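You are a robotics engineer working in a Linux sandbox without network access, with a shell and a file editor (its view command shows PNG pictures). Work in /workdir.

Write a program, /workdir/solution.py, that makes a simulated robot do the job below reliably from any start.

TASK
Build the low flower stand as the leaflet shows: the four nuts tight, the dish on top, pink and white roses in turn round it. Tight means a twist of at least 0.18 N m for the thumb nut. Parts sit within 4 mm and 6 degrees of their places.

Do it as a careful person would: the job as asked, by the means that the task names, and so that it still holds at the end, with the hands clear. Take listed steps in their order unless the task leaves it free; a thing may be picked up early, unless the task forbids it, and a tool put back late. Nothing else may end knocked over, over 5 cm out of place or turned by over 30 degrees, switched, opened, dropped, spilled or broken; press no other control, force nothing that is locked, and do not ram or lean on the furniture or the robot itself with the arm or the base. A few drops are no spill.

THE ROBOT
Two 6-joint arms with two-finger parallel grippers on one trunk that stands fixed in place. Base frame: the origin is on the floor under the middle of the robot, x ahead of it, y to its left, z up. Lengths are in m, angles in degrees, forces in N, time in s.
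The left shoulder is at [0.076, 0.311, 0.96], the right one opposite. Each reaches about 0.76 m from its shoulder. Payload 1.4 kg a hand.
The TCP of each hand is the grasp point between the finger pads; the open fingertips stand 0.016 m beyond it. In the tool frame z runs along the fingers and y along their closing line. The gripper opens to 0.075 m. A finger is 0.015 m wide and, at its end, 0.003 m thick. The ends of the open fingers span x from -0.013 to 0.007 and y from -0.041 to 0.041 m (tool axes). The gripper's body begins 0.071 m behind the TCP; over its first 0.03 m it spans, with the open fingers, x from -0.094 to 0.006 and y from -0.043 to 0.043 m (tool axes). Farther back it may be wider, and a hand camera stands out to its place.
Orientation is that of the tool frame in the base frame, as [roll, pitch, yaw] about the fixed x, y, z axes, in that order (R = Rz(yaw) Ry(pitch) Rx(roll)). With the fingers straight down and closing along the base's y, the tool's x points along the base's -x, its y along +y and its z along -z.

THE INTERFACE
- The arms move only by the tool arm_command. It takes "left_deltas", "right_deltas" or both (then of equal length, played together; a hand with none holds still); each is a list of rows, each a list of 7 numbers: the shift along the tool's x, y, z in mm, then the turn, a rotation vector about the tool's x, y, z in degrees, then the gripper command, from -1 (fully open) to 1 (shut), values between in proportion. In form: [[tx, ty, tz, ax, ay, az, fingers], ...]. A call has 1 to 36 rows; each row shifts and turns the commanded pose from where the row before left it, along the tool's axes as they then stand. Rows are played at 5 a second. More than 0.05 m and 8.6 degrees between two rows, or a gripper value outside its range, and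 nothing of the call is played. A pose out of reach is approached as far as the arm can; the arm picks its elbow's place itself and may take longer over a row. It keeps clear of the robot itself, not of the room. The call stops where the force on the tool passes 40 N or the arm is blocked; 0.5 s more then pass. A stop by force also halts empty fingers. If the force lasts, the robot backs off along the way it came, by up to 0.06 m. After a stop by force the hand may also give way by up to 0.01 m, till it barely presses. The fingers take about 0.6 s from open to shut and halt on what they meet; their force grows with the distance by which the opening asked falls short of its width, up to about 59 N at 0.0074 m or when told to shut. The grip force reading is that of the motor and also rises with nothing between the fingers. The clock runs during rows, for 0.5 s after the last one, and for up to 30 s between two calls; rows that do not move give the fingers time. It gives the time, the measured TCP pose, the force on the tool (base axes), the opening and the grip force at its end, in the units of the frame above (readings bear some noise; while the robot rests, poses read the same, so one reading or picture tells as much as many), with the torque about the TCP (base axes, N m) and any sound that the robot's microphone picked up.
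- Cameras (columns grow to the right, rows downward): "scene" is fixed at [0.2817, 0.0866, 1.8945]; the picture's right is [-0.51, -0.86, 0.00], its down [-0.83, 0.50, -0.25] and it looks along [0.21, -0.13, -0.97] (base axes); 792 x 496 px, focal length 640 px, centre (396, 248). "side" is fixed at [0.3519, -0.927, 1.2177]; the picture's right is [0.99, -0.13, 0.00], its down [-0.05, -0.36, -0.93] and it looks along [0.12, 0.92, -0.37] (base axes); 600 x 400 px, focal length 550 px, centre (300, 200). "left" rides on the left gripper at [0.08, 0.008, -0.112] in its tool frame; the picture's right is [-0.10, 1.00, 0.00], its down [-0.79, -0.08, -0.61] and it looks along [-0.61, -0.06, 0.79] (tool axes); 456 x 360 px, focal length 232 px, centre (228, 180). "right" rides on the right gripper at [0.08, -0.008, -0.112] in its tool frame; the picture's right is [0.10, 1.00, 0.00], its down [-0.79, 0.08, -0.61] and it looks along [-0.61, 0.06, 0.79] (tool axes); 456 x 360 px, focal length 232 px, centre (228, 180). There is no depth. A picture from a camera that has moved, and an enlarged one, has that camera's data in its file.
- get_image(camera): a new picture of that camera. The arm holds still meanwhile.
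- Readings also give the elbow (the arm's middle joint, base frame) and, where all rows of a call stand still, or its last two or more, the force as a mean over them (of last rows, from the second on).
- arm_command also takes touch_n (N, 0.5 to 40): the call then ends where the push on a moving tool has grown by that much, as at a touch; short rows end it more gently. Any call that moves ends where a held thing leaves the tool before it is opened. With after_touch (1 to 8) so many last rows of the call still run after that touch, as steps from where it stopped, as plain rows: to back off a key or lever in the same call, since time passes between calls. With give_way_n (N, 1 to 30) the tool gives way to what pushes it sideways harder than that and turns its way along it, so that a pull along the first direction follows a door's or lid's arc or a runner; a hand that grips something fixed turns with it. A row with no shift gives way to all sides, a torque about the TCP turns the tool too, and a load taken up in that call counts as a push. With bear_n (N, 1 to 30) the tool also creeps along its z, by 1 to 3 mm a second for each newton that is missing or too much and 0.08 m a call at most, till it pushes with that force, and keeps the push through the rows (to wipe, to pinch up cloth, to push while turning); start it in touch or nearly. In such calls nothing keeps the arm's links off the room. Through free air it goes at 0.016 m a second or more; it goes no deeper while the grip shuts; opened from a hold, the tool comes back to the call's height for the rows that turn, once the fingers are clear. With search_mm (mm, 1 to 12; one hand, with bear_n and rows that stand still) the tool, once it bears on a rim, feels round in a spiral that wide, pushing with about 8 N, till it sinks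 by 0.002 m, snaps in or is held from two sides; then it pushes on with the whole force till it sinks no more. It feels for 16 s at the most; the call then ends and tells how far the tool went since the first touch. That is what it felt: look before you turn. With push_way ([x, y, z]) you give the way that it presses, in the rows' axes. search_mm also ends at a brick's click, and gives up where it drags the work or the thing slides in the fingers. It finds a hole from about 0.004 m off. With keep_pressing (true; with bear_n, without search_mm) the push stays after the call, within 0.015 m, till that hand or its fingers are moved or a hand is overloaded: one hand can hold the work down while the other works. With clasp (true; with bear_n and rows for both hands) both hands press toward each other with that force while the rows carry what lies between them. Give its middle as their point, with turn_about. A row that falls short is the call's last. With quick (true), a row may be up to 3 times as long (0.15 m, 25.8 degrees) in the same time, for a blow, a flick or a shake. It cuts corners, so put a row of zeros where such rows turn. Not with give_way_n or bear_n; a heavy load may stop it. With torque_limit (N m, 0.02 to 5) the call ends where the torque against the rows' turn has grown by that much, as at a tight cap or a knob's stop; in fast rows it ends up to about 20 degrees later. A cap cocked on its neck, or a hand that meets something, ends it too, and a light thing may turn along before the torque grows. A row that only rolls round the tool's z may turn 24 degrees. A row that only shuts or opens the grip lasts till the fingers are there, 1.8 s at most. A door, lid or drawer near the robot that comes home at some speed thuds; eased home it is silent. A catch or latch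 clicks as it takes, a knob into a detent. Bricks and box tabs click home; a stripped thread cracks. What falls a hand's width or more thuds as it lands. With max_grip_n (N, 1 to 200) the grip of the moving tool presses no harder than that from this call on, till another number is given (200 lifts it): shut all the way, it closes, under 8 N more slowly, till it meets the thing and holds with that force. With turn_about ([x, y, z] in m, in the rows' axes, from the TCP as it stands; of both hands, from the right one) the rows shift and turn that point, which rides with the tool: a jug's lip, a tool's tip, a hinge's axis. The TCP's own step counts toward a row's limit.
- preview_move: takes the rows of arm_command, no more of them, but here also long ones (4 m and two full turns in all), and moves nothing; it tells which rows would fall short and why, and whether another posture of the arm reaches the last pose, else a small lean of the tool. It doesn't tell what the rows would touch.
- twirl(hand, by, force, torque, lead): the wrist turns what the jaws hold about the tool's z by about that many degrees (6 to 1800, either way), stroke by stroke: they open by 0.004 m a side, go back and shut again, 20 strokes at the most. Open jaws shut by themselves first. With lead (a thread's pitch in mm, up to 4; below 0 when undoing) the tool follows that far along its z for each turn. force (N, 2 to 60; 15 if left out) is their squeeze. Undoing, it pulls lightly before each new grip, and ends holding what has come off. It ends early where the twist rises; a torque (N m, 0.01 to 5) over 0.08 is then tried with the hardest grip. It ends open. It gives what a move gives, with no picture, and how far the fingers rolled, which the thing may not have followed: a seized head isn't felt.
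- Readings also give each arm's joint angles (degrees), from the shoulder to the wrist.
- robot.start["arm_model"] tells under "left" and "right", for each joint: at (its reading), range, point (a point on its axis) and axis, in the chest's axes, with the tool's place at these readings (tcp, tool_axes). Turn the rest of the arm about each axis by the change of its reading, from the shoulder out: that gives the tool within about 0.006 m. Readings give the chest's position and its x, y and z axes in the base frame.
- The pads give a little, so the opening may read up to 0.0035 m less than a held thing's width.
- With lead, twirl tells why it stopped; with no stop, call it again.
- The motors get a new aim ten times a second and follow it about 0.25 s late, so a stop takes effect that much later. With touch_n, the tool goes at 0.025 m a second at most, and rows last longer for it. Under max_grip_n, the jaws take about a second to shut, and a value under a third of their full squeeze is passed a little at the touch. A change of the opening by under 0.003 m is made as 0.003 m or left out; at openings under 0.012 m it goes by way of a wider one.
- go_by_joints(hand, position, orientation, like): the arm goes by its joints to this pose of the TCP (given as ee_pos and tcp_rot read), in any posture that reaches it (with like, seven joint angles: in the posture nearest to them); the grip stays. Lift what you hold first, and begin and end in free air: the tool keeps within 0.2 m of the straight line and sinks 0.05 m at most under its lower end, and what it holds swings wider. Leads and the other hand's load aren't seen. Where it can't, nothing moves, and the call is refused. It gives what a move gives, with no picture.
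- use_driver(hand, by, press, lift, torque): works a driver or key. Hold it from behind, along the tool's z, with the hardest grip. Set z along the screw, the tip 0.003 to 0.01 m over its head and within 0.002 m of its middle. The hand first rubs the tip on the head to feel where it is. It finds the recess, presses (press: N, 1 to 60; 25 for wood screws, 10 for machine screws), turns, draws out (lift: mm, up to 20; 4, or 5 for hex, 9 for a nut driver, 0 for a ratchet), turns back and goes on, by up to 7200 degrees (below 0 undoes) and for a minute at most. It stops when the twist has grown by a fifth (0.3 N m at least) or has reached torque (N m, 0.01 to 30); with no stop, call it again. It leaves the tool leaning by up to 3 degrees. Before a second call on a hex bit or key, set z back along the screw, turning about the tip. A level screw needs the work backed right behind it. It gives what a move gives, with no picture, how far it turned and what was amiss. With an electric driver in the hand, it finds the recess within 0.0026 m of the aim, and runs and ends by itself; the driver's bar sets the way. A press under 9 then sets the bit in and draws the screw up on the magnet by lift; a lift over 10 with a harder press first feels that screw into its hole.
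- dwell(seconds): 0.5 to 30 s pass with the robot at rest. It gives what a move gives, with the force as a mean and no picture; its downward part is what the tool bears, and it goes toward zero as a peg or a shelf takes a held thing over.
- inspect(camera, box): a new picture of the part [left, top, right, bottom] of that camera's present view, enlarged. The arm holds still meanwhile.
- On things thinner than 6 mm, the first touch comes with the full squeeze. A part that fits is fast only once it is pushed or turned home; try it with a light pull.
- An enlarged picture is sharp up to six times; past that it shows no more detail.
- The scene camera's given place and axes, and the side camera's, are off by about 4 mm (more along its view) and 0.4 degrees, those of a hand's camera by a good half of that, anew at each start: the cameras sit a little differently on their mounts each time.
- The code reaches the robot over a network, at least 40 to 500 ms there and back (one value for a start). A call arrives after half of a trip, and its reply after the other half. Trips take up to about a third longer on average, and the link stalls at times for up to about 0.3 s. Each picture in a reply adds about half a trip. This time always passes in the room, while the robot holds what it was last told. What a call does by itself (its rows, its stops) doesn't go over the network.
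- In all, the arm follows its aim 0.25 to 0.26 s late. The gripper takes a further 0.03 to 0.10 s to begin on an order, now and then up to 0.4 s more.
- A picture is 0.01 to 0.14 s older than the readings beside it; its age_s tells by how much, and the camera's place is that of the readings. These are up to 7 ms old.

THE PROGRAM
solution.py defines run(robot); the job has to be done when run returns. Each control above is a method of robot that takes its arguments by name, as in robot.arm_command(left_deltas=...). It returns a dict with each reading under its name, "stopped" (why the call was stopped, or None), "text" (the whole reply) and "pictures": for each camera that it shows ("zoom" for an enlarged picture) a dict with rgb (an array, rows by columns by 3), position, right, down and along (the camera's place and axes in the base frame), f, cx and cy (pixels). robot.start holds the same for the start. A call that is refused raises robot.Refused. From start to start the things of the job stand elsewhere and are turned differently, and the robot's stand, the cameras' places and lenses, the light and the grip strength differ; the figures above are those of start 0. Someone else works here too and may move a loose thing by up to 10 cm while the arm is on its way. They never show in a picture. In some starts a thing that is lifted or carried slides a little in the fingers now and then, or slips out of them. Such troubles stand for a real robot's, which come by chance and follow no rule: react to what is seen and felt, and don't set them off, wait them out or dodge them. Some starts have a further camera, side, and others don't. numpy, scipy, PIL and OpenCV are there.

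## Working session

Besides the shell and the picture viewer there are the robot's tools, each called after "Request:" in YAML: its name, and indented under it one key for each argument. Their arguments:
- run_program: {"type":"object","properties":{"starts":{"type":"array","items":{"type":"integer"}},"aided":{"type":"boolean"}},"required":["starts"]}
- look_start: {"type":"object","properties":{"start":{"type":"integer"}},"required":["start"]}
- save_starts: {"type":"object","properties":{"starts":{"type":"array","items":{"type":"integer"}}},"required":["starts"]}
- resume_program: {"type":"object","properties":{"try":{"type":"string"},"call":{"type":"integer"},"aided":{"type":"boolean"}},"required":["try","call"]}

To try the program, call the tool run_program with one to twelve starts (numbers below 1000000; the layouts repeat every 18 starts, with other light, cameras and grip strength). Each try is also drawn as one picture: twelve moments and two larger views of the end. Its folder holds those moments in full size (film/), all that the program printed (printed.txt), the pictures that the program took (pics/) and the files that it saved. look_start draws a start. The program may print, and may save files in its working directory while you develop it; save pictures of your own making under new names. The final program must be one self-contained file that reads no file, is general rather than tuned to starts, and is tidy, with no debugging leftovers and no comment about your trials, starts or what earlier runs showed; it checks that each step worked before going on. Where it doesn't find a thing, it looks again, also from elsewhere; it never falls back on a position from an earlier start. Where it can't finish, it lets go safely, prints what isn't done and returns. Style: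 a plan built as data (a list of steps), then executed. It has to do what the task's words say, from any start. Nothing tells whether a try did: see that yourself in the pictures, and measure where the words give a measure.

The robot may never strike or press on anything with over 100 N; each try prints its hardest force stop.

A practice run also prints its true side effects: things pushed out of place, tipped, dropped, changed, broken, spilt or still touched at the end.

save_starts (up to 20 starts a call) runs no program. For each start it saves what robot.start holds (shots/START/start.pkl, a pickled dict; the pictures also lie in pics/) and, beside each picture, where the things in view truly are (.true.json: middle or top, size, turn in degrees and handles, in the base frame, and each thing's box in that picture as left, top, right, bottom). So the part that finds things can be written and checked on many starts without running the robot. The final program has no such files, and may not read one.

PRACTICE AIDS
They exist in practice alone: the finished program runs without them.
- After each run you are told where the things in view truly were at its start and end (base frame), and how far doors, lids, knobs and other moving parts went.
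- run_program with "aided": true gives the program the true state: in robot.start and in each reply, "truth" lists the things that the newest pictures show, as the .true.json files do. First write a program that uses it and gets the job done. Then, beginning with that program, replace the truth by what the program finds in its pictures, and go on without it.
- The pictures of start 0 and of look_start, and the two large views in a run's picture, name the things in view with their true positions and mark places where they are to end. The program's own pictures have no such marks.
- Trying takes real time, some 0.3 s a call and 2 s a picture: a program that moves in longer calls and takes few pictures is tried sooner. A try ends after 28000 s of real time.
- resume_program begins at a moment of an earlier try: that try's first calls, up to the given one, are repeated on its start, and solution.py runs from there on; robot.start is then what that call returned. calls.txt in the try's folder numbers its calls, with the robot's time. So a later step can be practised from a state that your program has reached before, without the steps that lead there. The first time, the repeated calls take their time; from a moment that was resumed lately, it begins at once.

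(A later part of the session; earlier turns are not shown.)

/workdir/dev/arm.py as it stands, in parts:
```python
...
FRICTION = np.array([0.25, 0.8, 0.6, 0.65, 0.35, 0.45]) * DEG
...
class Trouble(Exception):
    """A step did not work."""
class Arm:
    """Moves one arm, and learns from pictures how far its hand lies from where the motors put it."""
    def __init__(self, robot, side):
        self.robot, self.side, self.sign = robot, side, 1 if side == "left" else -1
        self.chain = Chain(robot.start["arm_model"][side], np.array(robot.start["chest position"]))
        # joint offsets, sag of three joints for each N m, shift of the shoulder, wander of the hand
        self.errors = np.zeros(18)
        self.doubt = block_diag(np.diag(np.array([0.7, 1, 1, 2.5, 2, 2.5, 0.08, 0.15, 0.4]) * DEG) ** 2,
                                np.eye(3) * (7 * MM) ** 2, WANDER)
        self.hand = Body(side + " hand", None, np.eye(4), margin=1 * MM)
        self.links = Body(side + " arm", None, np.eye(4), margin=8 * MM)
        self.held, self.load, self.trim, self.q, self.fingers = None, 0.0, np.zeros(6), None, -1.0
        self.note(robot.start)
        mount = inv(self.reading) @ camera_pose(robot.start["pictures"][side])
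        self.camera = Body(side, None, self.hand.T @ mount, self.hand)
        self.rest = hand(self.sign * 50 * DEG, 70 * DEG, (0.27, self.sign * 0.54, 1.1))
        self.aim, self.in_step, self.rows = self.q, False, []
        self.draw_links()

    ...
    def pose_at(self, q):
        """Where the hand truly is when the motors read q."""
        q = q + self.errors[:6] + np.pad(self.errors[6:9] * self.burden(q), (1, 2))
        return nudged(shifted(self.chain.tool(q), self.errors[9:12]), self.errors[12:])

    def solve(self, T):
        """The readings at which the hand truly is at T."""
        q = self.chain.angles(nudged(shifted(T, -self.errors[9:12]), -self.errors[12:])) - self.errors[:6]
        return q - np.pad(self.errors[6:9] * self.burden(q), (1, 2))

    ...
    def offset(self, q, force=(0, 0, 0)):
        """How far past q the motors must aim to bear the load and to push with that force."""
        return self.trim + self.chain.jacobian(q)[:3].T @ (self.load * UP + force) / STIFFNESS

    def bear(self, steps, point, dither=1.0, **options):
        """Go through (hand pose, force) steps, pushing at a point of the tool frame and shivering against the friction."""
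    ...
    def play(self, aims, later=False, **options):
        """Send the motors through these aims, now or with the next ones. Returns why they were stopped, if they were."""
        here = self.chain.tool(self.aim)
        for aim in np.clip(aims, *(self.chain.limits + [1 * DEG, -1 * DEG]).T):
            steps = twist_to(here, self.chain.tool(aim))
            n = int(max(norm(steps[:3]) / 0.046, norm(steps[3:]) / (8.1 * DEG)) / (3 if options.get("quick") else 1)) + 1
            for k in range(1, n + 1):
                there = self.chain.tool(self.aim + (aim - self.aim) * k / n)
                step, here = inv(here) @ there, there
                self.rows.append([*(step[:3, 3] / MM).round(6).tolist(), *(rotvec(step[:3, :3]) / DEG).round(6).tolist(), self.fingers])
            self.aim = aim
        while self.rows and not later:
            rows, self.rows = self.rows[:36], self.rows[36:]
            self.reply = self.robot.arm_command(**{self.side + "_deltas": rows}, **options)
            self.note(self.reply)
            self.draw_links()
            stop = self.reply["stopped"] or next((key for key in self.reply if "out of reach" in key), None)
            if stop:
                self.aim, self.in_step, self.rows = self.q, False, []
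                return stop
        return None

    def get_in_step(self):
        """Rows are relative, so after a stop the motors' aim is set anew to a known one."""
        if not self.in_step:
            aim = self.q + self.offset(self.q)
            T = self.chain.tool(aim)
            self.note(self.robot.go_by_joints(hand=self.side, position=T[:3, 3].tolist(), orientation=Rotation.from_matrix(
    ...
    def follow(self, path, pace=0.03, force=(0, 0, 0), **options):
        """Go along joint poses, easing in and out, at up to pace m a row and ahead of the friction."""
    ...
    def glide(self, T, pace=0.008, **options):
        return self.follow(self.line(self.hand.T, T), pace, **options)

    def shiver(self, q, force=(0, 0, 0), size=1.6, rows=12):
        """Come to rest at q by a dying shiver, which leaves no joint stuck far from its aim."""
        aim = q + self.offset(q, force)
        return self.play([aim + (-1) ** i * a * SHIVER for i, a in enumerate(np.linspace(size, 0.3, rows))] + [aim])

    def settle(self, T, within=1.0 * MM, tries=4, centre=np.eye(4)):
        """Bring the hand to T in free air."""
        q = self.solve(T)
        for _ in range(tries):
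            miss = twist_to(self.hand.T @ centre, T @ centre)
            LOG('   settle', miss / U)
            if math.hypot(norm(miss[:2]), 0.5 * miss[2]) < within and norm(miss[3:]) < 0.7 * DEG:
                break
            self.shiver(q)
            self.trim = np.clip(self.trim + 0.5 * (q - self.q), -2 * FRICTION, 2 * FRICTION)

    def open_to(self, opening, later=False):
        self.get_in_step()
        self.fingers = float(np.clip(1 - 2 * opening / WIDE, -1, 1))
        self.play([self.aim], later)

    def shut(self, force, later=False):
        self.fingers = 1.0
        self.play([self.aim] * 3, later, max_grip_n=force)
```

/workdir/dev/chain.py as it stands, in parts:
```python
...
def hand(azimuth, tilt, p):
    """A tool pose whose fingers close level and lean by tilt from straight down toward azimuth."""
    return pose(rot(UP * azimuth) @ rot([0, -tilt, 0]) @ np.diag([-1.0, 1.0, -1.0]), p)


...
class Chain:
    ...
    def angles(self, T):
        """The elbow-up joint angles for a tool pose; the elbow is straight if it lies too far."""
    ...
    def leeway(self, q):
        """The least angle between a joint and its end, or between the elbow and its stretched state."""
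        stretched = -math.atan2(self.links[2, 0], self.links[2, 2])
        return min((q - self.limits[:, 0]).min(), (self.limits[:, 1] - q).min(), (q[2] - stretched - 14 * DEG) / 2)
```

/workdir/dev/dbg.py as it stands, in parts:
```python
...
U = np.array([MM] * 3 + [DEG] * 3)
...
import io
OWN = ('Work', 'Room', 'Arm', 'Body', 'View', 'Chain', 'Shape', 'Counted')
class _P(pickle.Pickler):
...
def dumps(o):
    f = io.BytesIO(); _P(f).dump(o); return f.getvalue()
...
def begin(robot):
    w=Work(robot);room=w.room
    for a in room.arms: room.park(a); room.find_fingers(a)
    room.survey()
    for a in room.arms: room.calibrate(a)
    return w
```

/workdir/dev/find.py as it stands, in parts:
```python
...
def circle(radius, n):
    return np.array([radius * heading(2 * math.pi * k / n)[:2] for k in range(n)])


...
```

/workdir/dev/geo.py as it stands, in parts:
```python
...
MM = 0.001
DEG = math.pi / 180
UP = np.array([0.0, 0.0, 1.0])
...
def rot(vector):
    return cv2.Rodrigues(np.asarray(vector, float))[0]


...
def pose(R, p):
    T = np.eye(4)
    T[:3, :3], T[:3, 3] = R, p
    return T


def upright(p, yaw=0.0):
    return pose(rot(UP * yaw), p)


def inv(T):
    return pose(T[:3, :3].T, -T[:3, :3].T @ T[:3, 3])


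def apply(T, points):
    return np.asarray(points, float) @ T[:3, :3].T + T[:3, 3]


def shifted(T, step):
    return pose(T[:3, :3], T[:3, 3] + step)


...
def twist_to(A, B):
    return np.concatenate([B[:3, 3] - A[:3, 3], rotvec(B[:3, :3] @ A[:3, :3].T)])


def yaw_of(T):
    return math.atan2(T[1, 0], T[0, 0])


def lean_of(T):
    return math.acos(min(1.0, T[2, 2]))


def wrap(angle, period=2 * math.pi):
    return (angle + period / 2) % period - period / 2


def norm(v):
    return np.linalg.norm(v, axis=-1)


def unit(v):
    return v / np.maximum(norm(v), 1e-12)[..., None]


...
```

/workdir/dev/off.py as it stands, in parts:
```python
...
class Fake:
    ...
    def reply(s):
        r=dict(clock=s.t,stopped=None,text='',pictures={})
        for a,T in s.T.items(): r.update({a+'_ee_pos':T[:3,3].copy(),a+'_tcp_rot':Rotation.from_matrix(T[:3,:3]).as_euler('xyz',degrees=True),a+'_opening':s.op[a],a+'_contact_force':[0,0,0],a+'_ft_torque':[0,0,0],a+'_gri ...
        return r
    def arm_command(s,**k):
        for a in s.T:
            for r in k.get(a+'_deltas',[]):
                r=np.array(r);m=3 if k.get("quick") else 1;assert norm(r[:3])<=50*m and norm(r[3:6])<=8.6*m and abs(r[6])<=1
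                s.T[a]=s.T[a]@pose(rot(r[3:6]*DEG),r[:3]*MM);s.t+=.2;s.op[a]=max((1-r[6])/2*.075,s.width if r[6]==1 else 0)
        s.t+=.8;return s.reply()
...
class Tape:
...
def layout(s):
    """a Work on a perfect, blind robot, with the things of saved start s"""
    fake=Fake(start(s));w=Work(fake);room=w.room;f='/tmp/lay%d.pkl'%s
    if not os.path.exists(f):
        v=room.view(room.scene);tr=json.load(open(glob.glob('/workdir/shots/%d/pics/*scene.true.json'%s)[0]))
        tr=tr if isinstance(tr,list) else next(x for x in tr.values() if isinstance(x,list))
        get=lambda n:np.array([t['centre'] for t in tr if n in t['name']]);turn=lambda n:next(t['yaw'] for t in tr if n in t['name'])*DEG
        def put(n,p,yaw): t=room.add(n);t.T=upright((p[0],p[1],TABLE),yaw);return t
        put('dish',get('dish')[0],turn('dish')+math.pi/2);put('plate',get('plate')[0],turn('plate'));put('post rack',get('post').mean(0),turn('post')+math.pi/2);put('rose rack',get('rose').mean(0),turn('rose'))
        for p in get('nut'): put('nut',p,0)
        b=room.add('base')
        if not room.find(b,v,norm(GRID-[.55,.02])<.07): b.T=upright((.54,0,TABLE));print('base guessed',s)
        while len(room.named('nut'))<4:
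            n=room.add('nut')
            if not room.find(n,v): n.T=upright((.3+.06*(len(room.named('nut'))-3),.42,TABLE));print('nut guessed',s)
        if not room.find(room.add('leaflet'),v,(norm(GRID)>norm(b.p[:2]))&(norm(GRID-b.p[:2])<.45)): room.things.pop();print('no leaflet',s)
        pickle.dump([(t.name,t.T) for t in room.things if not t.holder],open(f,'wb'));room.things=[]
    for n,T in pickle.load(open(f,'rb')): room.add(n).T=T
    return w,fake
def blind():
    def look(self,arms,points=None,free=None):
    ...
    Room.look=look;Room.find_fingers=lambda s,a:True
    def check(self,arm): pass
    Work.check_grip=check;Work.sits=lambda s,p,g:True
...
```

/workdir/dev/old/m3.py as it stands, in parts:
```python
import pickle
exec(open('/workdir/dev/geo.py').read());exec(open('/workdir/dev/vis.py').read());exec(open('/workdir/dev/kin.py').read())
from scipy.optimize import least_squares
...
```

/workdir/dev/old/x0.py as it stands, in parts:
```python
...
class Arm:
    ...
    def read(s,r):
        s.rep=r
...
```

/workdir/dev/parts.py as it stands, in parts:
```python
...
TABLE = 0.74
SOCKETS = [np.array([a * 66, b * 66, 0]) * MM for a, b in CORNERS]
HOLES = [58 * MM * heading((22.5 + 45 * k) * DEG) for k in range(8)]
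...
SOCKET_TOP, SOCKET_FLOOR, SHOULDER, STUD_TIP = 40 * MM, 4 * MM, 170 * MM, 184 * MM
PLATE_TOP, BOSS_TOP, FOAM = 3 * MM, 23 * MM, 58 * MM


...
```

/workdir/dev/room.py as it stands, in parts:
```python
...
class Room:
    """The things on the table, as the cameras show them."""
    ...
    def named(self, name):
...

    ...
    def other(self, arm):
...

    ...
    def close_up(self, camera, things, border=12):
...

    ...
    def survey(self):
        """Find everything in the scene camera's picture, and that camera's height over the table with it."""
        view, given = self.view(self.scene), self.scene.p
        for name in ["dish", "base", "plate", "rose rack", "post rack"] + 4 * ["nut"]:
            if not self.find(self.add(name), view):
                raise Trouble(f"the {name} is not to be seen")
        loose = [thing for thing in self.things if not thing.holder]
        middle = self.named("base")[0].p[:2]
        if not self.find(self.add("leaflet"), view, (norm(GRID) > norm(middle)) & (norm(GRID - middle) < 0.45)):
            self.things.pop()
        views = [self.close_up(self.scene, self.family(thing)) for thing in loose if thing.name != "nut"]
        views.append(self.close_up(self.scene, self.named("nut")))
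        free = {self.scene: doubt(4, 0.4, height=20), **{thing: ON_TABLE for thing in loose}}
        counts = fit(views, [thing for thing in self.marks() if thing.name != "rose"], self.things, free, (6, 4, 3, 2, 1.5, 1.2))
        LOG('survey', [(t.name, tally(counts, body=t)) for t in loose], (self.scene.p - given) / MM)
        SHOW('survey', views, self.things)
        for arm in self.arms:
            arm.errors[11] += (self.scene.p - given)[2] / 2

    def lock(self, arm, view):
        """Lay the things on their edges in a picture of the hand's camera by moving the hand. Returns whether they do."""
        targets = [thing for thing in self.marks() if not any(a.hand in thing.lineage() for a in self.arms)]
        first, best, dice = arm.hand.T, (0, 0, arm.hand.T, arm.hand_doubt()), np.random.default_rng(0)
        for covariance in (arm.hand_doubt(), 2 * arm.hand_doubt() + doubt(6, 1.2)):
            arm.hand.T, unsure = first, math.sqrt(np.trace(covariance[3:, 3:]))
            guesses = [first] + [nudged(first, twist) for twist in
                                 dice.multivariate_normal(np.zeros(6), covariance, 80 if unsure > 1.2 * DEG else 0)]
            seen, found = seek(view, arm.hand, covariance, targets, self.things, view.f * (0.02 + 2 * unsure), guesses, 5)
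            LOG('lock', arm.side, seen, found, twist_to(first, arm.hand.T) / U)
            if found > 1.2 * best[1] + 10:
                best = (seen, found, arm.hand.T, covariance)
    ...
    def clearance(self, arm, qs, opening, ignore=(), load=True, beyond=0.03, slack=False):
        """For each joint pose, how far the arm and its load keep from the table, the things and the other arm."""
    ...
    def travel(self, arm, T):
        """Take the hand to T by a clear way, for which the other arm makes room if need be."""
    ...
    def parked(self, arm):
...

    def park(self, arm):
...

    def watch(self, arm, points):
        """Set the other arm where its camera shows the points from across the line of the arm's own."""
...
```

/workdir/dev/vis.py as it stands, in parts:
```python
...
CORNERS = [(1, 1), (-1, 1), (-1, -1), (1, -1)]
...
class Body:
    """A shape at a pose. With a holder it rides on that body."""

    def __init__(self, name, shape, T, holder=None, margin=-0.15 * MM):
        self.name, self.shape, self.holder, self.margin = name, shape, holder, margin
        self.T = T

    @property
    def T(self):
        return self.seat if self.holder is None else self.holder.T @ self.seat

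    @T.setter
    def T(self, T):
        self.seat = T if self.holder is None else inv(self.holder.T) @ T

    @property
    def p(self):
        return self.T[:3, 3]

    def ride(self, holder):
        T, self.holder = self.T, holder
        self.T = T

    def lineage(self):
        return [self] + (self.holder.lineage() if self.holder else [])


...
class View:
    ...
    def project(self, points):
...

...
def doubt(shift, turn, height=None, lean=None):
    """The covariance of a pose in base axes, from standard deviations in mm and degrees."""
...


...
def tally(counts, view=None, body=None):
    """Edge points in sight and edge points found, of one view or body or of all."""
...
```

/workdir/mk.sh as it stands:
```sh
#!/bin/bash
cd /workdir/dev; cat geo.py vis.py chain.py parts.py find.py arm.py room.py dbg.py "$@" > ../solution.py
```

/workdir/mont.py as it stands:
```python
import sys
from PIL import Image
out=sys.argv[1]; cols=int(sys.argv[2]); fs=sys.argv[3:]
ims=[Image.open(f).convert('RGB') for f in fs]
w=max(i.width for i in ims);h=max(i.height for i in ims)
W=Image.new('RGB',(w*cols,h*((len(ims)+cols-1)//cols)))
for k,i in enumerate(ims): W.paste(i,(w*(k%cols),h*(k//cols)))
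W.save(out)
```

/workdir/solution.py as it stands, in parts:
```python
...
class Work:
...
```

```bash
cd /workdir; ./mk.sh work.py; export OMP_NUM_THREADS=1; cat > /tmp/r.py <<'EOF'
exec(open('/workdir/dev/off.py').read())
w,f=layout(0);room=w.room;L,R=room.arms
print(L.chain.limits.T/DEG)
az=np.arange(-180,180,15)
def chart(arm,p,tilts):
    print(arm.side,p);print('     ',''.join('|' if a%90==0 else ' ' for a in az))
    for t in tilts: print('%4d '%t,''.join('#' if arm.chain.leeway(arm.chain.angles(hand(a*DEG,t*DEG,p)))>4*DEG else '.' for a in az))
for p in ((.33,0,.75),(.35,.3,.75),(.5,.2,.75),(.65,.2,.75)): chart(L,np.array(p),(-40,-20,0,20,40,60))
for k in range(8):
    p=np.array([.54,0,.917+.058+.025])+HOLES[k];chart(R,p.round(3),(40,50,60,70))
EOF
python3 /tmp/r.py
```

```text
[[-173.  -88.  -88.  -88.  -88. -118.]
 [ 148.  118.   85.   88.   88.  118.]]
left [0.33 0.   0.75]
      |     |     |     |     
 -40  .####.........####......
 -20  .########.########......
   0  .################.......
  20  ..###############.......
  40  ...#############........
  60  ....###########.........
left [0.35 0.3  0.75]
      |     |     |     |     
 -40  ...###################..
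 -20  ....#################...
   0  ....#################...
  20  .....###############....
  40  ......#############.....
  60  .......####...####......
left [0.5  0.2  0.75]
      |     |     |     |     
 -40  ...###...........###....
 -20  ...#####........####....
   0  ....################....
  20  ....###############.....
  40  .....#############......
  60  ......###########.......
left [0.65 0.2  0.75]
      |     |     |     |     
 -40  ........................
 -20  ........................
   0  ........................
  20  ........................
  40  ........#######.........
  60  ........########........
right [0.59 0.02 1.  ]
      |     |     |     |     
  40  ........................
  50  ..............#.........
  60  ............#####.......
  70  ...........#######......
right [0.56 0.05 1.  ]
      |     |     |     |     
  40  ........................
  50  .............###........
  60  ............######......
  70  ...........#######......
right [0.52 0.05 1.  ]
      |     |     |     |     
  40  ..............##........
  50  ............######......
  60  ...........########.....
  70  ...........########.....
right [0.49 0.02 1.  ]
      |     |     |     |     
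  40  ............######......
  50  ...........########.....
  60  ...........########.....
  70  ..........##########....
right [ 0.49 -0.02  1.  ]
      |     |     |     |     
  40  ...........########.....
  50  ..........#########.....
  60  ..........#########.....
  70  ..........##########....
right [ 0.52 -0.05  1.  ]
      |     |     |     |     
  40  ...........#######......
  50  ..........#########.....
  60  ..........#########.....
  70  ..........#########.....
right [ 0.56 -0.05  1.  ]
      |     |     |     |     
  40  ............####........
  50  ...........#######......
  60  ..........########......
  70  ..........#########.....
right [ 0.59 -0.02  1.  ]
      |     |     |     |     
  40  ........................
  50  ............####........
  60  ...........#######......
  70  ...........#######......
```

```bash
cd /workdir; ls pics start0/pics | head -40
```

```text
pics:

start0/pics:
000_left.json
000_left.png
000_right.json
000_right.png
000_scene.json
000_scene.png
000_side.json
000_side.png
```

```bash
cd /workdir; cp dev/work.py dev/work_old.py; cat > dev/work.py <<'EOF'


# ---------------------------------------------------------------- taking and placing

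# Where on the fingers (tool x, z) the part's axis lies and how high on the part (mm), its width there and
# the opening to come with (mm), the squeeze and the part's weight (N), the tilts that may be used (degrees),
# the angle after which the part looks the same (degrees) and how far it is lifted free (mm).
Grip = collections.namedtuple("Grip", "pinch height width opening squeeze weight tilts period lift")
STEP = 7.5
AZIMUTHS = np.arange(0, 360, STEP)
GRIPS = {
    "post": Grip((0, 3), 82, 12, 30, 59, 0.6, range(61, 77, 3), 90, 48),
    "plate": Grip((6, 13), 7, 36, 56, 59, 2.7, range(35, 56, 3), 90, 30),
    "nut": Grip((6, 14), 3, 25, 42, 25, 0.7, range(30, 56, 5), STEP, 25),
    "dish": Grip((0, 3), 92, 40, 62, 59, 2.6, range(45, 76, 5), 45, 35),
    "rose": Grip((0, 6), 47, 38, 50, 15, 0.1, range(40, 76, 5), STEP, 35),
}


def hold(grip, azimuth, tilt):
    """The hand's pose in the frame of the part that it holds, from angles in degrees."""
    R = hand(azimuth * DEG, tilt * DEG, np.zeros(3))[:3, :3]
    return pose(R, (UP * grip.height - R @ (grip.pinch[0], 0, grip.pinch[1])) * MM)


def spun(T, degrees):
    return T @ upright((0, 0, 0), degrees * DEG)


def backed(T, distance):
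    return shifted(T, -distance * T[:3, 2])


def around(p, radius, low, high):
    return p + np.array([(a * radius, b * radius, z) for a, b in CORNERS for z in (low, high)])


class Handling:
    """Chooses how to hold parts, takes them, and brings them to a pose."""

    def __init__(self, room):
        self.room = room

    def ease(self, arm, part, H, opening):
        """How easily the hand gets to H, where it holds the part, and away: 0 or less if not at all."""
        grip, room = GRIPS[part.name], self.room
        lifted = shifted(H, UP * grip.lift * MM)
        if any(arm.chain.leeway(arm.chain.angles(X)) < 0 for X in (H, lifted)):
            return -1.0
        qs = [arm.solve(X) for X in (H, backed(H, 0.02), backed(H, 0.05), lifted)]
        leeway = min(arm.chain.leeway(q) for q in qs)
        if leeway < 2 * DEG:
            return -1.0
        gap = room.clearance(arm, qs, opening * MM, [part] + room.other(arm).bodies, False, slack=grip.height < 10).min()
        return min(gap / (10 * MM), leeway / (12 * DEG), 1.0) + 0.1 * gap / 0.03 + 0.1 * leeway

    def arcs(self, arm, nut, place, grasp):
        """From each azimuth, how many degrees a hand with this grasp can turn a nut at that place clockwise."""
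        qs = {i: arm.solve(spun(place, azimuth) @ grasp) for i, azimuth in enumerate(AZIMUTHS)}
        qs = {i: q for i, q in qs.items() if arm.chain.leeway(q) > 4 * DEG}
        free = np.zeros(len(AZIMUTHS), bool)
        if qs:
            free[list(qs)] = self.room.clearance(arm, list(qs.values()), 46 * MM, [nut] + self.room.other(arm).bodies,
                                                 False, 0.012, True) > 6 * MM
        return STEP * np.array([min(np.argmin(np.roll(free, -i - 1)[::-1]) - 1, 20) for i in range(len(free))])

    def placings(self, arm, part, goal, grasp, turns):
        """How easily a hand with this grasp holds the part at the goal, turned by each of these angles."""
        eases = np.array([self.ease(arm, part, spun(goal, turn) @ grasp, GRIPS[part.name].width + 10) for turn in turns])
        if part.name == "nut" and goal[2, 3] > TABLE + 0.1:
            return np.minimum(1.5 * eases, self.arcs(arm, part, goal, grasp) / 150)
        return eases

    def choose(self, arm, part, T, goal):
        """The easiest grasp that takes the part from T to the goal, after its ease."""
        grip, best = GRIPS[part.name], (-1.0, None)
        azimuths = AZIMUTHS[AZIMUTHS % (90 if part.name == "post" else STEP) == 0]
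        for tilt in grip.tilts:
            placing = self.placings(arm, part, goal, hold(grip, 0, tilt), azimuths)
            placing = np.array([placing[(azimuths - azimuth) % grip.period == 0].max() for azimuth in azimuths])
            for azimuth, ease in zip(azimuths, placing):
                if ease > max(best[0], 0):
                    grasp = hold(grip, azimuth, tilt)
                    best = max(best, (min(ease, self.ease(arm, part, T @ grasp, grip.opening)), grasp), key=lambda b: b[0])
        return best

    def handiest(self, parts, goal):
        """Of all ways to bring one of these parts to the goal: the best one's ease, grasp, arm and part."""
        options = []
        for arm, part in sorted(itertools.product(self.room.arms, parts), key=lambda pair: norm(pair[0].chain.origin - pair[1].p)):
            options.append((*self.choose(arm, part, part.T, goal), arm, part))
            if options[-1][0] > 0.9:
                break
        return max(options, key=lambda option: option[0])

    def facing(self, arm, place):
        """The place, turned by whole periods to where the arm holds its part most easily, or None."""
        turns = np.arange(0, 360, GRIPS[arm.held.name].period)
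        eases = self.placings(arm, arm.held, place, inv(arm.held.seat), turns)
        return spun(place, turns[np.argmax(eases)]) if eases.max() > 0 else None

    def fetch(self, parts, place):
        """Get one of these parts into a hand that can bring it to the place. Returns the arm and the part's goal."""
        for _ in range(4):
            arm = next((arm for arm in self.room.arms if arm.held), None)
            if not arm:
                ease, grasp, arm, part = self.handiest(parts, place)
                LOG('fetch', part.name, arm.side, ease, part.p, None if grasp is None else lean_of(grasp @ np.diag([1, -1, -1, 1])) / DEG)
                if ease <= 0:
                    self.relay(parts, place)
                    continue
                self.take(arm, part, grasp)
            goal = self.facing(arm, place)
            if goal is not None:
                return arm, goal
            self.relay([arm.held], place)
        raise Trouble(f"no arm can bring a {parts[0].name} to its place")

    def relay(self, parts, place):
        raise Trouble("relay")

    def take(self, arm, part, grasp):
        """Grip a part and lift it free."""
        room, grip = self.room, GRIPS[part.name]
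        arm.open_to(grip.opening * MM)
        room.travel(arm, backed(part.T @ grasp, 0.05))
        free = {part: doubt(1.0, 1.0, 0.01, 0.5) if part.holder else doubt(2, 1, 0.01, 0.01)}
        for distance in (0.015, 0):
            seen, found = tally(room.look([arm], around(part.p, 0.06, 0, 0.1), free), body=part)
            if found < max(10, 0.4 * seen):
                raise Trouble(f"the {part.name} is not where it was")
            arm.glide(backed(part.T @ grasp, distance))
        arm.settle(part.T @ grasp, 1.5 * MM)
        LOG('settle miss', twist_to(arm.hand.T, part.T @ grasp) / U, arm.trim / DEG)
        arm.shut(grip.squeeze)
        LOG('shut', arm.opening, arm.reply[arm.side + '_gripper_force'], twist_to(arm.hand.T, part.T @ grasp) / U)
        if abs(arm.opening - (grip.width - 1) * MM) > 4 * MM:
            raise Trouble(f"the {part.name} is not between the fingers")
        part.T = shifted(part.T, -arm.hand.T[:3, 1] * (apply(inv(arm.hand.T), apply(part.T, UP * grip.height * MM))[1]))
        arm.carry(part, grip.weight)
        arm.glide(shifted(arm.hand.T, UP * grip.lift * MM), 0.006)

    def sight(self, arm, points, unsure=1.0):
        """Measure the held part against the things round these points, from both hands."""
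        counts = self.room.look([arm, self.room.other(arm)], points, {arm.held: doubt(1.2 * unsure, unsure)})
        seen, found = tally(counts, body=arm.held)
        return found > max(12, 0.5 * seen)

    def carry(self, arm, T, points):
        """Bring the held part to T, with the other hand's camera on these points, and see how it lies in the fingers."""
        self.room.travel(arm, T @ inv(arm.held.seat))
        self.room.watch(arm, points)
        if not self.sight(arm, points, 2):
            raise Trouble(f"the {arm.held.name} is not seen in the fingers")

    def hover(self, arm, T, points, within):
        """Bring the held part to T, in free air, by what both hands' cameras show."""
        part = arm.held
        arm.glide(T @ inv(part.seat), 0.005)
        for _ in range(4):
            arm.settle(T @ inv(part.seat), within, 3, part.seat)
            self.sight(arm, points)
            miss = twist_to(part.T, T)
            LOG('hover', miss / U, arm.trim / DEG)
            if norm(miss[:2]) < 1.3 * within and abs(miss[2]) < 3 * MM and norm(miss[3:]) < 1 * DEG:
                break

    def fits(self, arm, T):
        """Whether the arm can hold its part at T."""
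        q = arm.solve(T @ inv(arm.held.seat))
        return arm.chain.leeway(q) > 2 * DEG and self.room.clearance(arm, [q], arm.opening, load=False)[0] > 2 * MM

    def press(self, arm, steps, point=(0, 0, 0)):
        """Go through (part pose, force) steps, pushing at a point of the held part."""
        seat = arm.held.seat
        if arm.bear([(T @ inv(seat), force) for T, force in steps], apply(seat, point)):
            raise Trouble(f"the {arm.held.name} met something")

    def sink(self, arm, goal, force):
        """Let the held part down to its goal, press it home, and ease off."""
        part = arm.held
        heights = np.linspace(part.p[2] - goal[2, 3], 0, int(abs(part.p[2] - goal[2, 3]) / (3 * MM)) + 2)
        self.press(arm, [(shifted(goal, UP * z), -1.0 * UP) for z in heights] + [(goal, -force * s * UP) for s in (0.6, 1, 1, 1, 1)])
        LOG('sunk', twist_to(goal, part.T) / U)
        arm.load = 0.0
        self.press(arm, [(shifted(goal, UP * (part.p[2] - goal[2, 3])), -force * s * UP) for s in (0.6, 0.3, 0.1, 0.1, 0.1)])

    def sits(self, part, goal):
        miss = twist_to(goal, part.T)
        LOG('sits', part.name, miss / U)
        return norm(miss[:2]) < 2.5 * MM and abs(miss[2]) < 1.8 * MM and norm(miss[3:5]) < 2.5 * DEG

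    def raise_to(self, arm, T):
        arm.load = GRIPS[arm.held.name].weight
        arm.glide(shifted(arm.hand.T, UP * (T[2, 3] - arm.held.p[2])), 0.005)

    def lower(self, arm, goal, height, points, within, force):
        """Let the held part down from that height onto its goal."""
        part = arm.held
        self.carry(arm, shifted(goal, UP * (height + 0.012)), points)
        for _ in range(5):
            self.hover(arm, shifted(goal, UP * (height + 3 * MM)), points, within)
            self.sink(arm, goal, force)
            if self.sight(arm, points) and self.sits(part, goal):
                return
            self.raise_to(arm, shifted(goal, UP * (height + 0.008)))
        raise Trouble(f"the {part.name} does not go onto its place")

    def let_go(self, arm, holder):
        width = GRIPS[arm.held.name].width
        arm.release(holder)
        arm.open_to((width + 10) * MM)
        arm.glide(backed(arm.hand.T, 0.05))


# ---------------------------------------------------------------- the steps of the leaflet

class Builder(Handling):
    def loose(self, name, tint=None):
        """The parts of a kind that are not yet in the stand."""
        base = self.room.named("base")[0]
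        return [part for part in self.room.named(name) if base not in part.lineage() and part.tint == tint]

    def leave(self, arm, holder, goal, points):
        """Let go of the part, and see that it stays at its goal."""
        part = arm.held
        self.let_go(arm, holder)
        counts = self.room.look([arm, self.room.other(arm)], points, {part: doubt(1.0, 1.0)})
        LOG('left', part.name, tally(counts, body=part), twist_to(goal, part.T) / U)
        part.T = goal

    def fit_post(self, socket):
        """Set a post's lowest corner into the socket, push it into the socket's corner, and stand it up there."""
        base = self.room.named("base")[0]
        arm, goal = self.fetch(self.loose("post"), base.T @ upright(socket + UP * SOCKET_FLOOR))
        post, mouth = arm.held, shifted(goal, UP * (SOCKET_TOP - SOCKET_FLOOR))
        points = around(mouth[:3, 3], 0.02, -0.02, 0.06)
        self.carry(arm, shifted(mouth, UP * 0.015), points)

        def leaning(corner, inside, lean, height):
            R = rot(np.cross(UP, unit(corner)) * lean * DEG)
            return pose(R @ mouth[:3, :3], mouth[:3, 3] + (corner * (6 - inside) + UP * height - R @ corner * 6) * MM)

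        corners = sorted((mouth[:3, :3] @ (a, b, 0) for a, b in CORNERS), key=lambda way: way @ arm.hand.T[:3, 2])
        for corner in [way for way in corners if self.fits(arm, leaning(way, 3, 10, 2))][:2] * 2:
            self.hover(arm, leaning(corner, 3, 10, 3), points, 1.5 * MM)
            self.press(arm, [(leaning(corner, 3, 10, -1), -1.5 * s * UP) for s in (0.3, 0.6, 1, 1, 1)]
                       + [(leaning(corner, 3 - 3 * s, 10, -2), 1.3 * s * corner - 1.5 * UP) for s in (0.2, 0.4, 0.6, 0.8, 1, 1, 1, 1)]
                       + [(leaning(corner, 0, 10 - 10 * s, -3), (1.3 - 0.5 * s) * corner - (1.5 + s) * UP) for s in np.linspace(0.1, 1, 10)]
                       + [(leaning(corner, 0, 0, -5), s * corner - 2.5 * UP) for s in (0.55, 0.3, 0, 0, 0)])
            miss = twist_to(mouth, post.T)
            LOG('entered', miss / U)
            if miss[2] < -5 * MM and norm(miss[:2]) < 4.5 * MM:
                self.sink(arm, goal, 4)
                if self.sight(arm, points) and self.sits(post, goal):
                    return self.leave(arm, base, goal, points)
            self.raise_to(arm, shifted(mouth, UP * 0.012))
        raise Trouble("the post does not go into its socket")

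    def lay_plate(self):
        base = self.room.named("base")[0]
        arm, goal = self.fetch(self.loose("plate"), base.T @ upright(UP * (SOCKET_FLOOR + SHOULDER)))
        points = around(goal[:3, 3], 0.085, -0.04, 0.03)
        self.lower(arm, goal, STUD_TIP - SHOULDER, points, 1.0 * MM, 3)
        self.leave(arm, base, goal, points)

    def start_nut(self, place):
        """Set a nut on its stud and give it its first turn. Returns the arm, still round the nut, and the nut."""
        arm, goal = self.fetch(self.loose("nut"), shifted(place, UP * THREAD))
        nut = arm.held
        self.lower(arm, goal, STUD_TIP - SHOULDER - PLATE_TOP - THREAD, around(place[:3, 3], 0.03, -0.02, 0.03), 0.9 * MM, 1.5)
        grasp = inv(nut.seat)
        arc = self.arcs(arm, nut, goal, grasp)[0]
        path = self.swing(arm, goal, grasp, 0, -arc)
        self.make_room(arm, path)
        arm.follow(path, force=-1.5 * UP)
        arm.release(self.room.named("base")[0])
        nut.T = goal
        return arm, nut

    def swing(self, arm, T, grasp, start, end):
        return [arm.solve(spun(T, azimuth) @ grasp) for azimuth in np.linspace(start, end, int(abs(end - start) / 8) + 2)]

    def make_room(self, arm, path):
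        if self.room.clearance(arm, path, 46 * MM, self.room.things, False).min() < 15 * MM:
            self.room.park(self.room.other(arm))

    def nut_height(self, arm, nut, place):
        """How far the nut stands above its seat."""
        nut.T = upright((*place[:2, 3], nut.p[2]))
        helper = self.room.other(arm)
        counts = self.room.look([arm] + [helper] * (not self.room.parked(helper)), around(place[:3, 3], 0.04, -0.03, 0.03),
                                {nut: doubt(0.5, 1, 1.5)})
        seen, found = tally(counts, body=nut)
        LOG('height', twist_to(place, nut.T)[:5] / U[:5], seen, found)
        if found < max(10, 0.4 * seen):
            raise Trouble("the nut is not seen on its stud")
        return nut.p[2] - place[2, 3]

    def screw_nut(self, socket):
        """Run a nut down in light strokes, and tighten it with the hardest grip."""
        room, grip = self.room, GRIPS["nut"]
        place = room.named("base")[0].T @ upright(socket + UP * (SOCKET_FLOOR + SHOULDER + PLATE_TOP))
        arm, nut = self.start_nut(place)
        level = shifted(place, UP * 3 * MM)
        grasps = [hold(grip._replace(pinch=(5, 15)), 0, tilt) for tilt in grip.tilts]
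        arcs = np.array([self.arcs(arm, nut, level, grasp) for grasp in grasps])
        best, first = np.unravel_index(np.argmax(arcs), arcs.shape)
        grasp, start, arc = grasps[best], spun(level, AZIMUTHS[first]), arcs.max()
        LOG('arc', arm.side, grip.tilts[best], wrap(yaw_of(start)) / DEG, arc)
        self.make_room(arm, self.swing(arm, start, grasp, 0, -arc))
        height = THREAD
        for stroke in range(int(10 * 360 / arc)):
            if stroke % 4 == 3:
                height = self.nut_height(arm, nut, place)
            arm.open_to(46 * MM, later=True)
            ahead = apply(inv(start), arm.hand.p + arm.hand.T[:3, 2])
            path = self.swing(arm, start, grasp, (math.atan2(ahead[1], ahead[0]) / DEG - 90) % -360 + 90, 0)
            arm.follow(path, 0.06, quick=True, max_grip_n=200)
            LOG('back', twist_to(arm.pose_at(path[-1]), arm.hand.T) / U, arm.trim / DEG)
            arm.learn_trim(path[-1])
            if height > 0.2 * MM:
                turn = min(arc, 360 * height / PITCH)
                arm.open_to((grip.width - 2.5) * MM, later=True)
                path = self.swing(arm, start, grasp, 0, -turn)
                arm.follow(path, 0.033, force=-(1.5 if height > THREAD - 1 * MM else 0.3) * UP)
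                LOG('stroke', stroke, twist_to(arm.pose_at(path[-1]), arm.hand.T) / U, arm.wrench, arm.opening, arm.reply[arm.side + '_gripper_force'])
                height -= PITCH * turn / 360
                nut.T = shifted(place, UP * max(height, 0))
            elif self.tighten(arm, self.swing(arm, start, grasp, 0, -arc)):
                break
        else:
            raise Trouble("the nut does not get tight")
        arm.open_to(46 * MM)
        arm.glide(backed(arm.hand.T, 0.05))
        if abs(self.nut_height(arm, nut, place)) > 1.5 * MM:
            raise Trouble("the nut is not down on the plate")
        nut.T = place

    def tighten(self, arm, path):
        """Turn along the path bit by bit with the hardest grip. Returns whether the twist has got to TIGHT."""
        arm.open_to(0, later=True)
        for q in path[1:]:
            if arm.play([q + arm.offset(q)]):
                return False
            LOG('  twist', arm.wrench, twist_to(arm.pose_at(q), arm.hand.T) / U, arm.opening)
            if arm.wrench[5] > TIGHT:
                arm.shiver(q, size=1.0, rows=6)
                LOG('  shivered', arm.wrench, twist_to(arm.pose_at(q), arm.hand.T) / U)
                if arm.wrench[5] > TIGHT:
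                    return True
        return False

    def set_dish(self):
        plate = self.room.named("plate")[0]
        arm, goal = self.fetch(self.loose("dish"), plate.T @ upright(UP * PLATE_TOP))
        points = around(goal[:3, 3], 0.075, -0.01, 0.09)
        self.lower(arm, goal, BOSS_TOP - PLATE_TOP, points, 1.0 * MM, 3)
        self.leave(arm, plate, goal, points)

    def plant_rose(self, tint, hole):
        base, dish = self.room.named("base")[0], self.room.named("dish")[0]
        place = dish.T @ upright((0, 0, FOAM - STEM_DEPTH), yaw_of(base.T) - yaw_of(dish.T)) @ upright(hole)
        arm, goal = self.fetch(self.loose("rose", tint), place)
        points = around(goal[:3, 3], 0.04, 0.01, 0.09)
        self.lower(arm, goal, STEM_DEPTH, points, 0.7 * MM, 2)
        self.leave(arm, dish, goal, points)
EOF
python3 - <<'EOF'
import re
p='/workdir/dev/arm.py';s=open(p).read()
s=s.replace('''        self.held, self.load, self.trim''','''        self.bodies = [self.hand, self.links]
        self.held, self.load, self.trim''')
s=s.replace('''            if stop:
                self.aim, self.in_step, self.rows = self.q, False, []
                return stop
''','''            if stop:
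                self.aim, self.in_step, self.rows = self.q, False, []
            if self.held and (self.opening < self.width - 4 * MM or "left the tool" in str(stop)):
                part, self.rows = self.held, []
                self.release(None)
                part.lost = True
                raise Trouble(f"the {part.name} has slipped out of the fingers")
            if stop:
                return stop
''')
s=s.replace('''            self.trim = np.clip(self.trim + 0.5 * (q - self.q), -2 * FRICTION, 2 * FRICTION)
''','''            self.learn_trim(q)

    def learn_trim(self, q):
        self.trim = np.clip(self.trim + 0.5 * (q - self.q), -2 * FRICTION, 2 * FRICTION)
''')
s=s.replace('''    def shut(self, force, later=False):
        self.fingers = 1.0
        self.play([self.aim] * 3, later, max_grip_n=force)
''','''    def shut(self, force):
        self.fingers = 1.0
        self.play([self.aim] * 3, max_grip_n=force)

    def carry(self, part, weight):
        part.ride(self.hand)
        self.held, self.load, self.width = part, weight, self.opening

    def release(self, holder):
        self.held.ride(holder)
        self.held, self.load = None, 0.0
''')
open(p,'w').write(s)
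p='/workdir/dev/vis.py';s=open(p).read()
s=s.replace('''    """A shape at a pose. With a holder it rides on that body."""
''','''    """A shape at a pose. With a holder it rides on that body."""

    tint, lost = None, False
''')
open(p,'w').write(s)
p='/workdir/dev/parts.py';s=open(p).read()
s=s.replace('''PLATE_TOP, BOSS_TOP, FOAM = 3 * MM, 23 * MM, 58 * MM
''','''PLATE_TOP, BOSS_TOP, FOAM, STEM_DEPTH = 3 * MM, 23 * MM, 58 * MM, 30 * MM
THREAD, PITCH = 6 * MM, 1 * MM
TIGHT = 0.33  # N m as the motors read it: the 0.18 that is asked for, and a margin for their friction
''')
open(p,'w').write(s)
p='/workdir/dev/room.py';s=open(p).read()
s=s.replace('''        for arm in self.arms:
            arm.errors[11] += (self.scene.p - given)[2] / 2
''','''        for arm in self.arms:
            arm.errors[11] += (self.scene.p - given)[2] / 2
        self.sort_roses()

    def sort_roses(self):
        """The four reddest roses are the pink ones."""
        roses = self.named("rose")
        view, crown = self.close_up(self.scene, roses), np.pad(circle(9, 12), ((0, 0), (0, 1)), constant_values=54) * MM
        colours = np.array([np.median(view.colours(view.project(apply(rose.T, crown))), axis=0) for rose in roses])
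        redness = (colours[:, 0] - colours[:, 1]) / colours.sum(1)
        LOG('redness', redness * 100)
        for rose, value in zip(roses, redness):
            rose.tint = "pink" if value > np.median(redness) else "white"
''')
open(p,'w').write(s)
p='/workdir/dev/dbg.py';s=open(p).read()
s=s.replace("OWN = ('Work',","OWN = ('Builder', 'Work',").replace("w=Work(robot);room=w.room","w=Builder(Room(robot));room=w.room")
s+='''class Work: pass
def upgrade(w):
    room=w.room
    for a in room.arms: a.rows=[];a.bodies=[a.hand,a.links]
    for r in room.named('rose'):
        if r.tint is None: r.tint='pink' if sum(o.p[0]<r.p[0] for o in room.named('rose') if norm(o.p-r.p)<.065 and abs(o.p[0]-r.p[0])>.04) else 'white'
    return Builder(room)
'''
open(p,'w').write(s)
p='/workdir/dev/off.py';s=open(p).read()
s=s.replace("w=Work(fake);room=w.room","w=Builder(Room(fake));room=w.room").replace("    return w,fake","    for i,r in enumerate(room.named('rose')): r.tint='pink' if sum(o.p[0]<r.p[0] for o in room.named('rose') if norm(o.p-r.p)<.065 and abs((inv(r.T)@o.T)[1,3])>.04) else 'white'\n    return w,fake")
s=s[:s.index('    def check(self')]+'''    Handling.sits=lambda s,p,g:True
    Arm.bear=lambda s,steps,point,dither=1,**k:s.play([s.solve(shifted(T,UP*f[2]*.0005))+s.offset(s.q) for T,f in steps],**k)
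    take=Handling.take
    def tk(self,arm,part,g): self.room.robot.width=(GRIPS[part.name].width-.5)*MM;take(self,arm,part,g)
    Handling.take=tk
    tg=Builder.tighten
    Builder.tighten=lambda s,a,p:tg(s,a,p[:4]) or True
    Builder.nut_height=lambda s,a,n,p:n.p[2]-p[2,3]
'''
s=s.replace("s.width if r[6]==1 else 0)","s.width)")
open(p,'w').write(s)
EOF
./mk.sh work.py; export OMP_NUM_THREADS=1; cat > /tmp/t1.py <<'EOF'
exec(open('/workdir/dev/off.py').read())
blind()
def log(*a):
    if a[0] in ('fetch','arc'): print('   ',*a)
LOG=log
for s in map(int,sys.argv[1:]):
    w,f=layout(s);room=w.room;L,R=room.arms;base=room.named('base')[0];t0=time.time()
    for a in room.arms: room.park(a)
    far=sorted(SOCKETS,key=lambda s:-norm(apply(base.T,s)[:2]))
    for p,k in zip(room.named('post'),far): p.ride(base);p.T=base.T@upright(k+UP*SOCKET_FLOOR)
    p=room.named('plate')[0];p.ride(base);p.T=base.T@upright(UP*(SOCKET_FLOOR+SHOULDER))
    steps=[(w.screw_nut,k) for k in far]+[(w.set_dish,)]+[(w.plant_rose,'pink',h) for h in HOLES[::2]]+[(w.plant_rose,'white',h) for h in HOLES[1::2]]
    for st in steps:
        try: st[0](*st[1:]);print(s,st[0].__name__,st[1:],'ok',round(f.t),round(time.time()-t0))
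        except Trouble as e:
            print(s,st[0].__name__,st[1:],'TROUBLE',e)
            for a in room.arms:
                if a.held: a.release(base)
EOF
python3 /tmp/t1.py 0
```

```text
    fetch nut right 0.6 [0.39 0.17 0.74] 50.0
    arc right 45 67.89329893700756 90.0
0 screw_nut (array([ 0.07, -0.07,  0.  ]),) ok 282 3
    fetch nut left 0.5704892618778765 [0.4  0.27 0.74] 50.0
    arc left 50 22.893298937062998 97.5
0 screw_nut (array([0.07, 0.07, 0.  ]),) ok 531 5
    fetch nut left 0.8 [0.49 0.27 0.74] 50.0
    arc left 50 15.393298937057104 120.0
0 screw_nut (array([-0.07, -0.07,  0.  ]),) ok 762 8
    fetch nut left 0.95 [0.51 0.39 0.74] 40.00000000000001
    arc left 30 45.393298937052414 150.0
0 screw_nut (array([-0.07,  0.07,  0.  ]),) ok 982 9
    fetch dish right 1.148286761994079 [ 0.66 -0.21  0.74] 65.0
0 set_dish () ok 1088 10
    fetch rose left 0.8178303981340973 [ 0.43 -0.16  0.75] 65.0
0 plant_rose ('pink', array([0.05, 0.02, 0.  ])) ok 1172 16
    fetch rose left 0.8501915949730552 [ 0.44 -0.22  0.75] 65.0
0 plant_rose ('pink', array([-0.02,  0.05,  0.  ])) TROUBLE the left arm finds no clear way
    fetch rose right 0.8534287986031807 [ 0.45 -0.28  0.75] 65.0
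0 plant_rose ('pink', array([-0.05, -0.02,  0.  ])) ok 1241 27
    fetch rose right 0.8416653287470091 [ 0.46 -0.34  0.75] 65.0
0 plant_rose ('pink', array([ 0.02, -0.05,  0.  ])) ok 1288 30
    fetch rose left 0.8408722751917325 [ 0.37 -0.18  0.75] 65.0
0 plant_rose ('white', array([0.02, 0.05, 0.  ])) ok 1348 36
    fetch rose left 0.8469064120285666 [ 0.38 -0.23  0.75] 65.0
0 plant_rose ('white', array([-0.05,  0.02,  0.  ])) ok 1411 42
    fetch rose right 0.691634724088257 [ 0.39 -0.29  0.75] 50.0
0 plant_rose ('white', array([-0.02, -0.05,  0.  ])) ok 1459 44
    fetch rose right 0.622846425134243 [ 0.4  -0.35  0.75] 54.99999999999999
0 plant_rose ('white', array([ 0.05, -0.02,  0.  ])) ok 1511 46
```

```bash
cd /workdir; python3 - <<'EOF'
p='/workdir/dev/work.py';s=open(p).read()
s=s.replace('''            for azimuth, ease in zip(azimuths, placing):
                if ease > max(best[0], 0):
                    grasp = hold(grip, azimuth, tilt)
                    best = max(best, (min(ease, self.ease(arm, part, T @ grasp, grip.opening)), grasp), key=lambda b: b[0])
''','''            liking = 1 - 0.008 * (tilt - grip.tilts[0])
            for azimuth, ease in zip(azimuths, placing):
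                if ease * liking > max(best[0], 0):
                    grasp = hold(grip, azimuth, tilt)
                    low, high = sorted((ease, self.ease(arm, part, T @ grasp, grip.opening)))
                    best = max(best, (low * liking * (0.8 + 0.2 * min(high, 1)), grasp), key=lambda option: option[0])
''')
s=s.replace("if options[-1][0] > 0.9:","if options[-1][0] > 0.5:")
open(p,'w').write(s)
EOF
./mk.sh work.py; export OMP_NUM_THREADS=1; (python3 /tmp/t1.py 0 1 2 3 4 5 6 7 8 > /tmp/o1.txt 2>&1 &  python3 /tmp/t1.py 9 10 11 12 13 14 15 16 17 > /tmp/o2.txt 2>&1; wait); cat /tmp/o1.txt /tmp/o2.txt > /tmp/o.txt; grep -B2 -e TROUBLE -e Error /tmp/o.txt; grep 'fetch' /tmp/o.txt | awk '{print $2,$3,substr($4,1,3),int($NF+.5)}' | sort | uniq -c; grep 'arc ' /tmp/o.txt | awk '{print $2,$3,$5}' | sort | uniq -c
```

```text
1 plant_rose ('pink', array([ 0.02, -0.05,  0.  ])) ok 1363 18
    fetch rose left 0.6470019185588269 [ 0.43 -0.18  0.75] 50.0
1 plant_rose ('white', array([0.02, 0.05, 0.  ])) TROUBLE the left arm finds no clear way
--
5 screw_nut (array([0.07, 0.07, 0.  ]),) ok 279 2
    fetch nut right -0.6880000000000002 [0.53 0.28 0.74] 54.99999999999999
5 screw_nut (array([ 0.07, -0.07,  0.  ]),) TROUBLE relay
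--
6 screw_nut (array([0.07, 0.07, 0.  ]),) ok 268 1
    fetch nut right -0.7040000000000002 [0.43 0.31 0.74] 54.99999999999999
6 screw_nut (array([ 0.07, -0.07,  0.  ]),) TROUBLE relay
--
7 plant_rose ('pink', array([ 0.02, -0.05,  0.  ])) ok 1370 18
    fetch rose left 0.647112132896975 [ 0.45 -0.18  0.75] 50.0
7 plant_rose ('white', array([0.02, 0.05, 0.  ])) TROUBLE the left arm finds no clear way
--
11 screw_nut (array([0.07, 0.07, 0.  ]),) ok 270 1
    fetch nut right -0.11173064997455627 [0.47 0.25 0.74] 54.99999999999999
11 screw_nut (array([ 0.07, -0.07,  0.  ]),) TROUBLE relay
--
11 plant_rose ('pink', array([ 0.02, -0.05,  0.  ])) ok 1067 15
    fetch rose left 0.6470412401092314 [ 0.41 -0.19  0.75] 50.0
11 plant_rose ('white', array([0.02, 0.05, 0.  ])) TROUBLE the left arm finds no clear way
--
16 screw_nut (array([0.07, 0.07, 0.  ]),) ok 269 3
    fetch nut right -0.7040000000000002 [0.46 0.29 0.74] 54.99999999999999
16 screw_nut (array([ 0.07, -0.07,  0.  ]),) TROUBLE relay
      1 dish right 0.9 60
      1 dish right 1.0 45
     15 dish right 1.0 50
      1 dish right 1.0 55
      3 nut left 0.1 50
      1 nut left 0.2 50
      1 nut left 0.3 50
      9 nut left 0.4 50
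      8 nut left 0.5 50
      1 nut left 0.6 45
     15 nut left 0.6 50
      1 nut left 0.7 45
      1 nut left 0.8 30
      6 nut left 0.9 30
     11 nut left 0.9 35
      4 nut right -0. 55
      2 nut right 0.4 50
      8 nut right 0.5 50
      1 nut right 0.7 45
      1 rose left 0.4 65
      2 rose left 0.5 55
      1 rose left 0.5 65
     17 rose left 0.6 50
     16 rose left 0.6 65
      1 rose right 0.2 50
      1 rose right 0.2 65
     15 rose right 0.5 55
      1 rose right 0.5 60
     18 rose right 0.6 40
     14 rose right 0.6 45
      3 rose right 0.6 50
      1 rose right 0.6 55
      4 rose right 0.6 60
     49 rose right 0.6 65
     17 left 30 150.0
      4 left 40 112.5
      1 left 40 150.0
     10 left 45 112.5
      1 left 45 142.5
      2 left 45 90.0
      2 left 50 105.0
      2 left 50 120.0
      3 left 50 37.5
      1 left 50 60.0
      1 left 50 67.5
     11 left 50 90.0
      2 left 50 97.5
      1 right 45 142.5
      2 right 45 90.0
      1 right 50 105.0
      7 right 50 90.0
```

```bash
cd /workdir; export OMP_NUM_THREADS=1; cat > /tmp/t2.py <<'EOF'
exec(open('/tmp/t1.py').read().split('for s in map')[0])
rt=Room.route
def route(self,arm,goal):
    t=time.time();p=rt(self,arm,goal)
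    if p is None:
        print('FAIL',arm.side,arm.q/DEG,goal/DEG,self.clearance(arm,[arm.q,goal],arm.opening)/MM,arm.hand.p,arm.pose_at(goal)[:3,3],self.parked(self.other(arm)),time.time()-t,arm.held and arm.held.name)
        open('/tmp/fail.pkl','wb').write(dumps((self,arm,goal)))
    return p
Room.route=route
exec('for s in map'+open('/tmp/t1.py').read().split('for s in map')[1])
EOF
python3 /tmp/t2.py 1 | grep -e FAIL -e TROU
```

```text
FAIL right [ -1.1   28.14 -14.39  32.12  41.83 -33.98] [ 58.13  61.47 -22.09   0.64   1.43  -1.2 ] [30.   20.21] [ 0.58 -0.22  1.01] [0.39 0.24 0.79] False 1.3228437900543213 None
FAIL left [ -4.23  25.62  49.48 -37.19   2.95  -2.13] [-51.58  49.07 -42.41  57.8   44.6  -55.58] [ 30.   -44.22] [0.48 0.28 0.79] [ 0.47 -0.07  0.96] False 0.006165266036987305 nut
FAIL right [  6.87  40.3   -7.46   3.11  12.5  -10.43] [ 32.47  32.11 -29.45  37.18  -1.97   1.61] [ 30.   -44.81] [ 0.65 -0.2   0.9 ] [ 0.54 -0.    1.04] False 0.0230710506439209 dish
FAIL left [  7.3   -6.68  16.16  48.82 -52.18  52.62] [-58.8   53.94  -3.84 -20.04  32.45 -17.25] [30.    9.58] [0.4  0.23 1.05] [ 0.44 -0.18  0.82] False 1.750385046005249 None
FAIL right [ -8.62  13.25  62.47 -45.83  -5.52   3.2 ] [ 39.86  26.16 -12.02  16.63  -8.51   4.99] [21.09 -5.3 ] [ 0.44 -0.37  0.84] [0.51 0.05 1.04] False 0.0067288875579833984 rose
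FAIL left [ -9.43  27.56 -26.37  55.88 -50.73  49.52] [-46.02  45.08  -1.99   0.72 -21.79  19.6 ] [ 30.   -28.24] [0.51 0.12 1.06] [ 0.42 -0.14  0.83] False 0.005865335464477539 None
FAIL left [ -9.43  27.56 -26.37  55.88 -50.73  49.52] [-46.02  45.08  -1.99   0.72 -21.79  19.6 ] [30.  10.6] [0.51 0.12 1.06] [ 0.42 -0.14  0.83] True 1.1088557243347168 None
1 plant_rose ('white', array([0.02, 0.05, 0.  ])) TROUBLE the left arm finds no clear way
```

```bash
cd /workdir; python3 mont.py /tmp/m.png 2 shots/{0,14,16,5}/pics/000_scene.png
```

```text
(no output)
```

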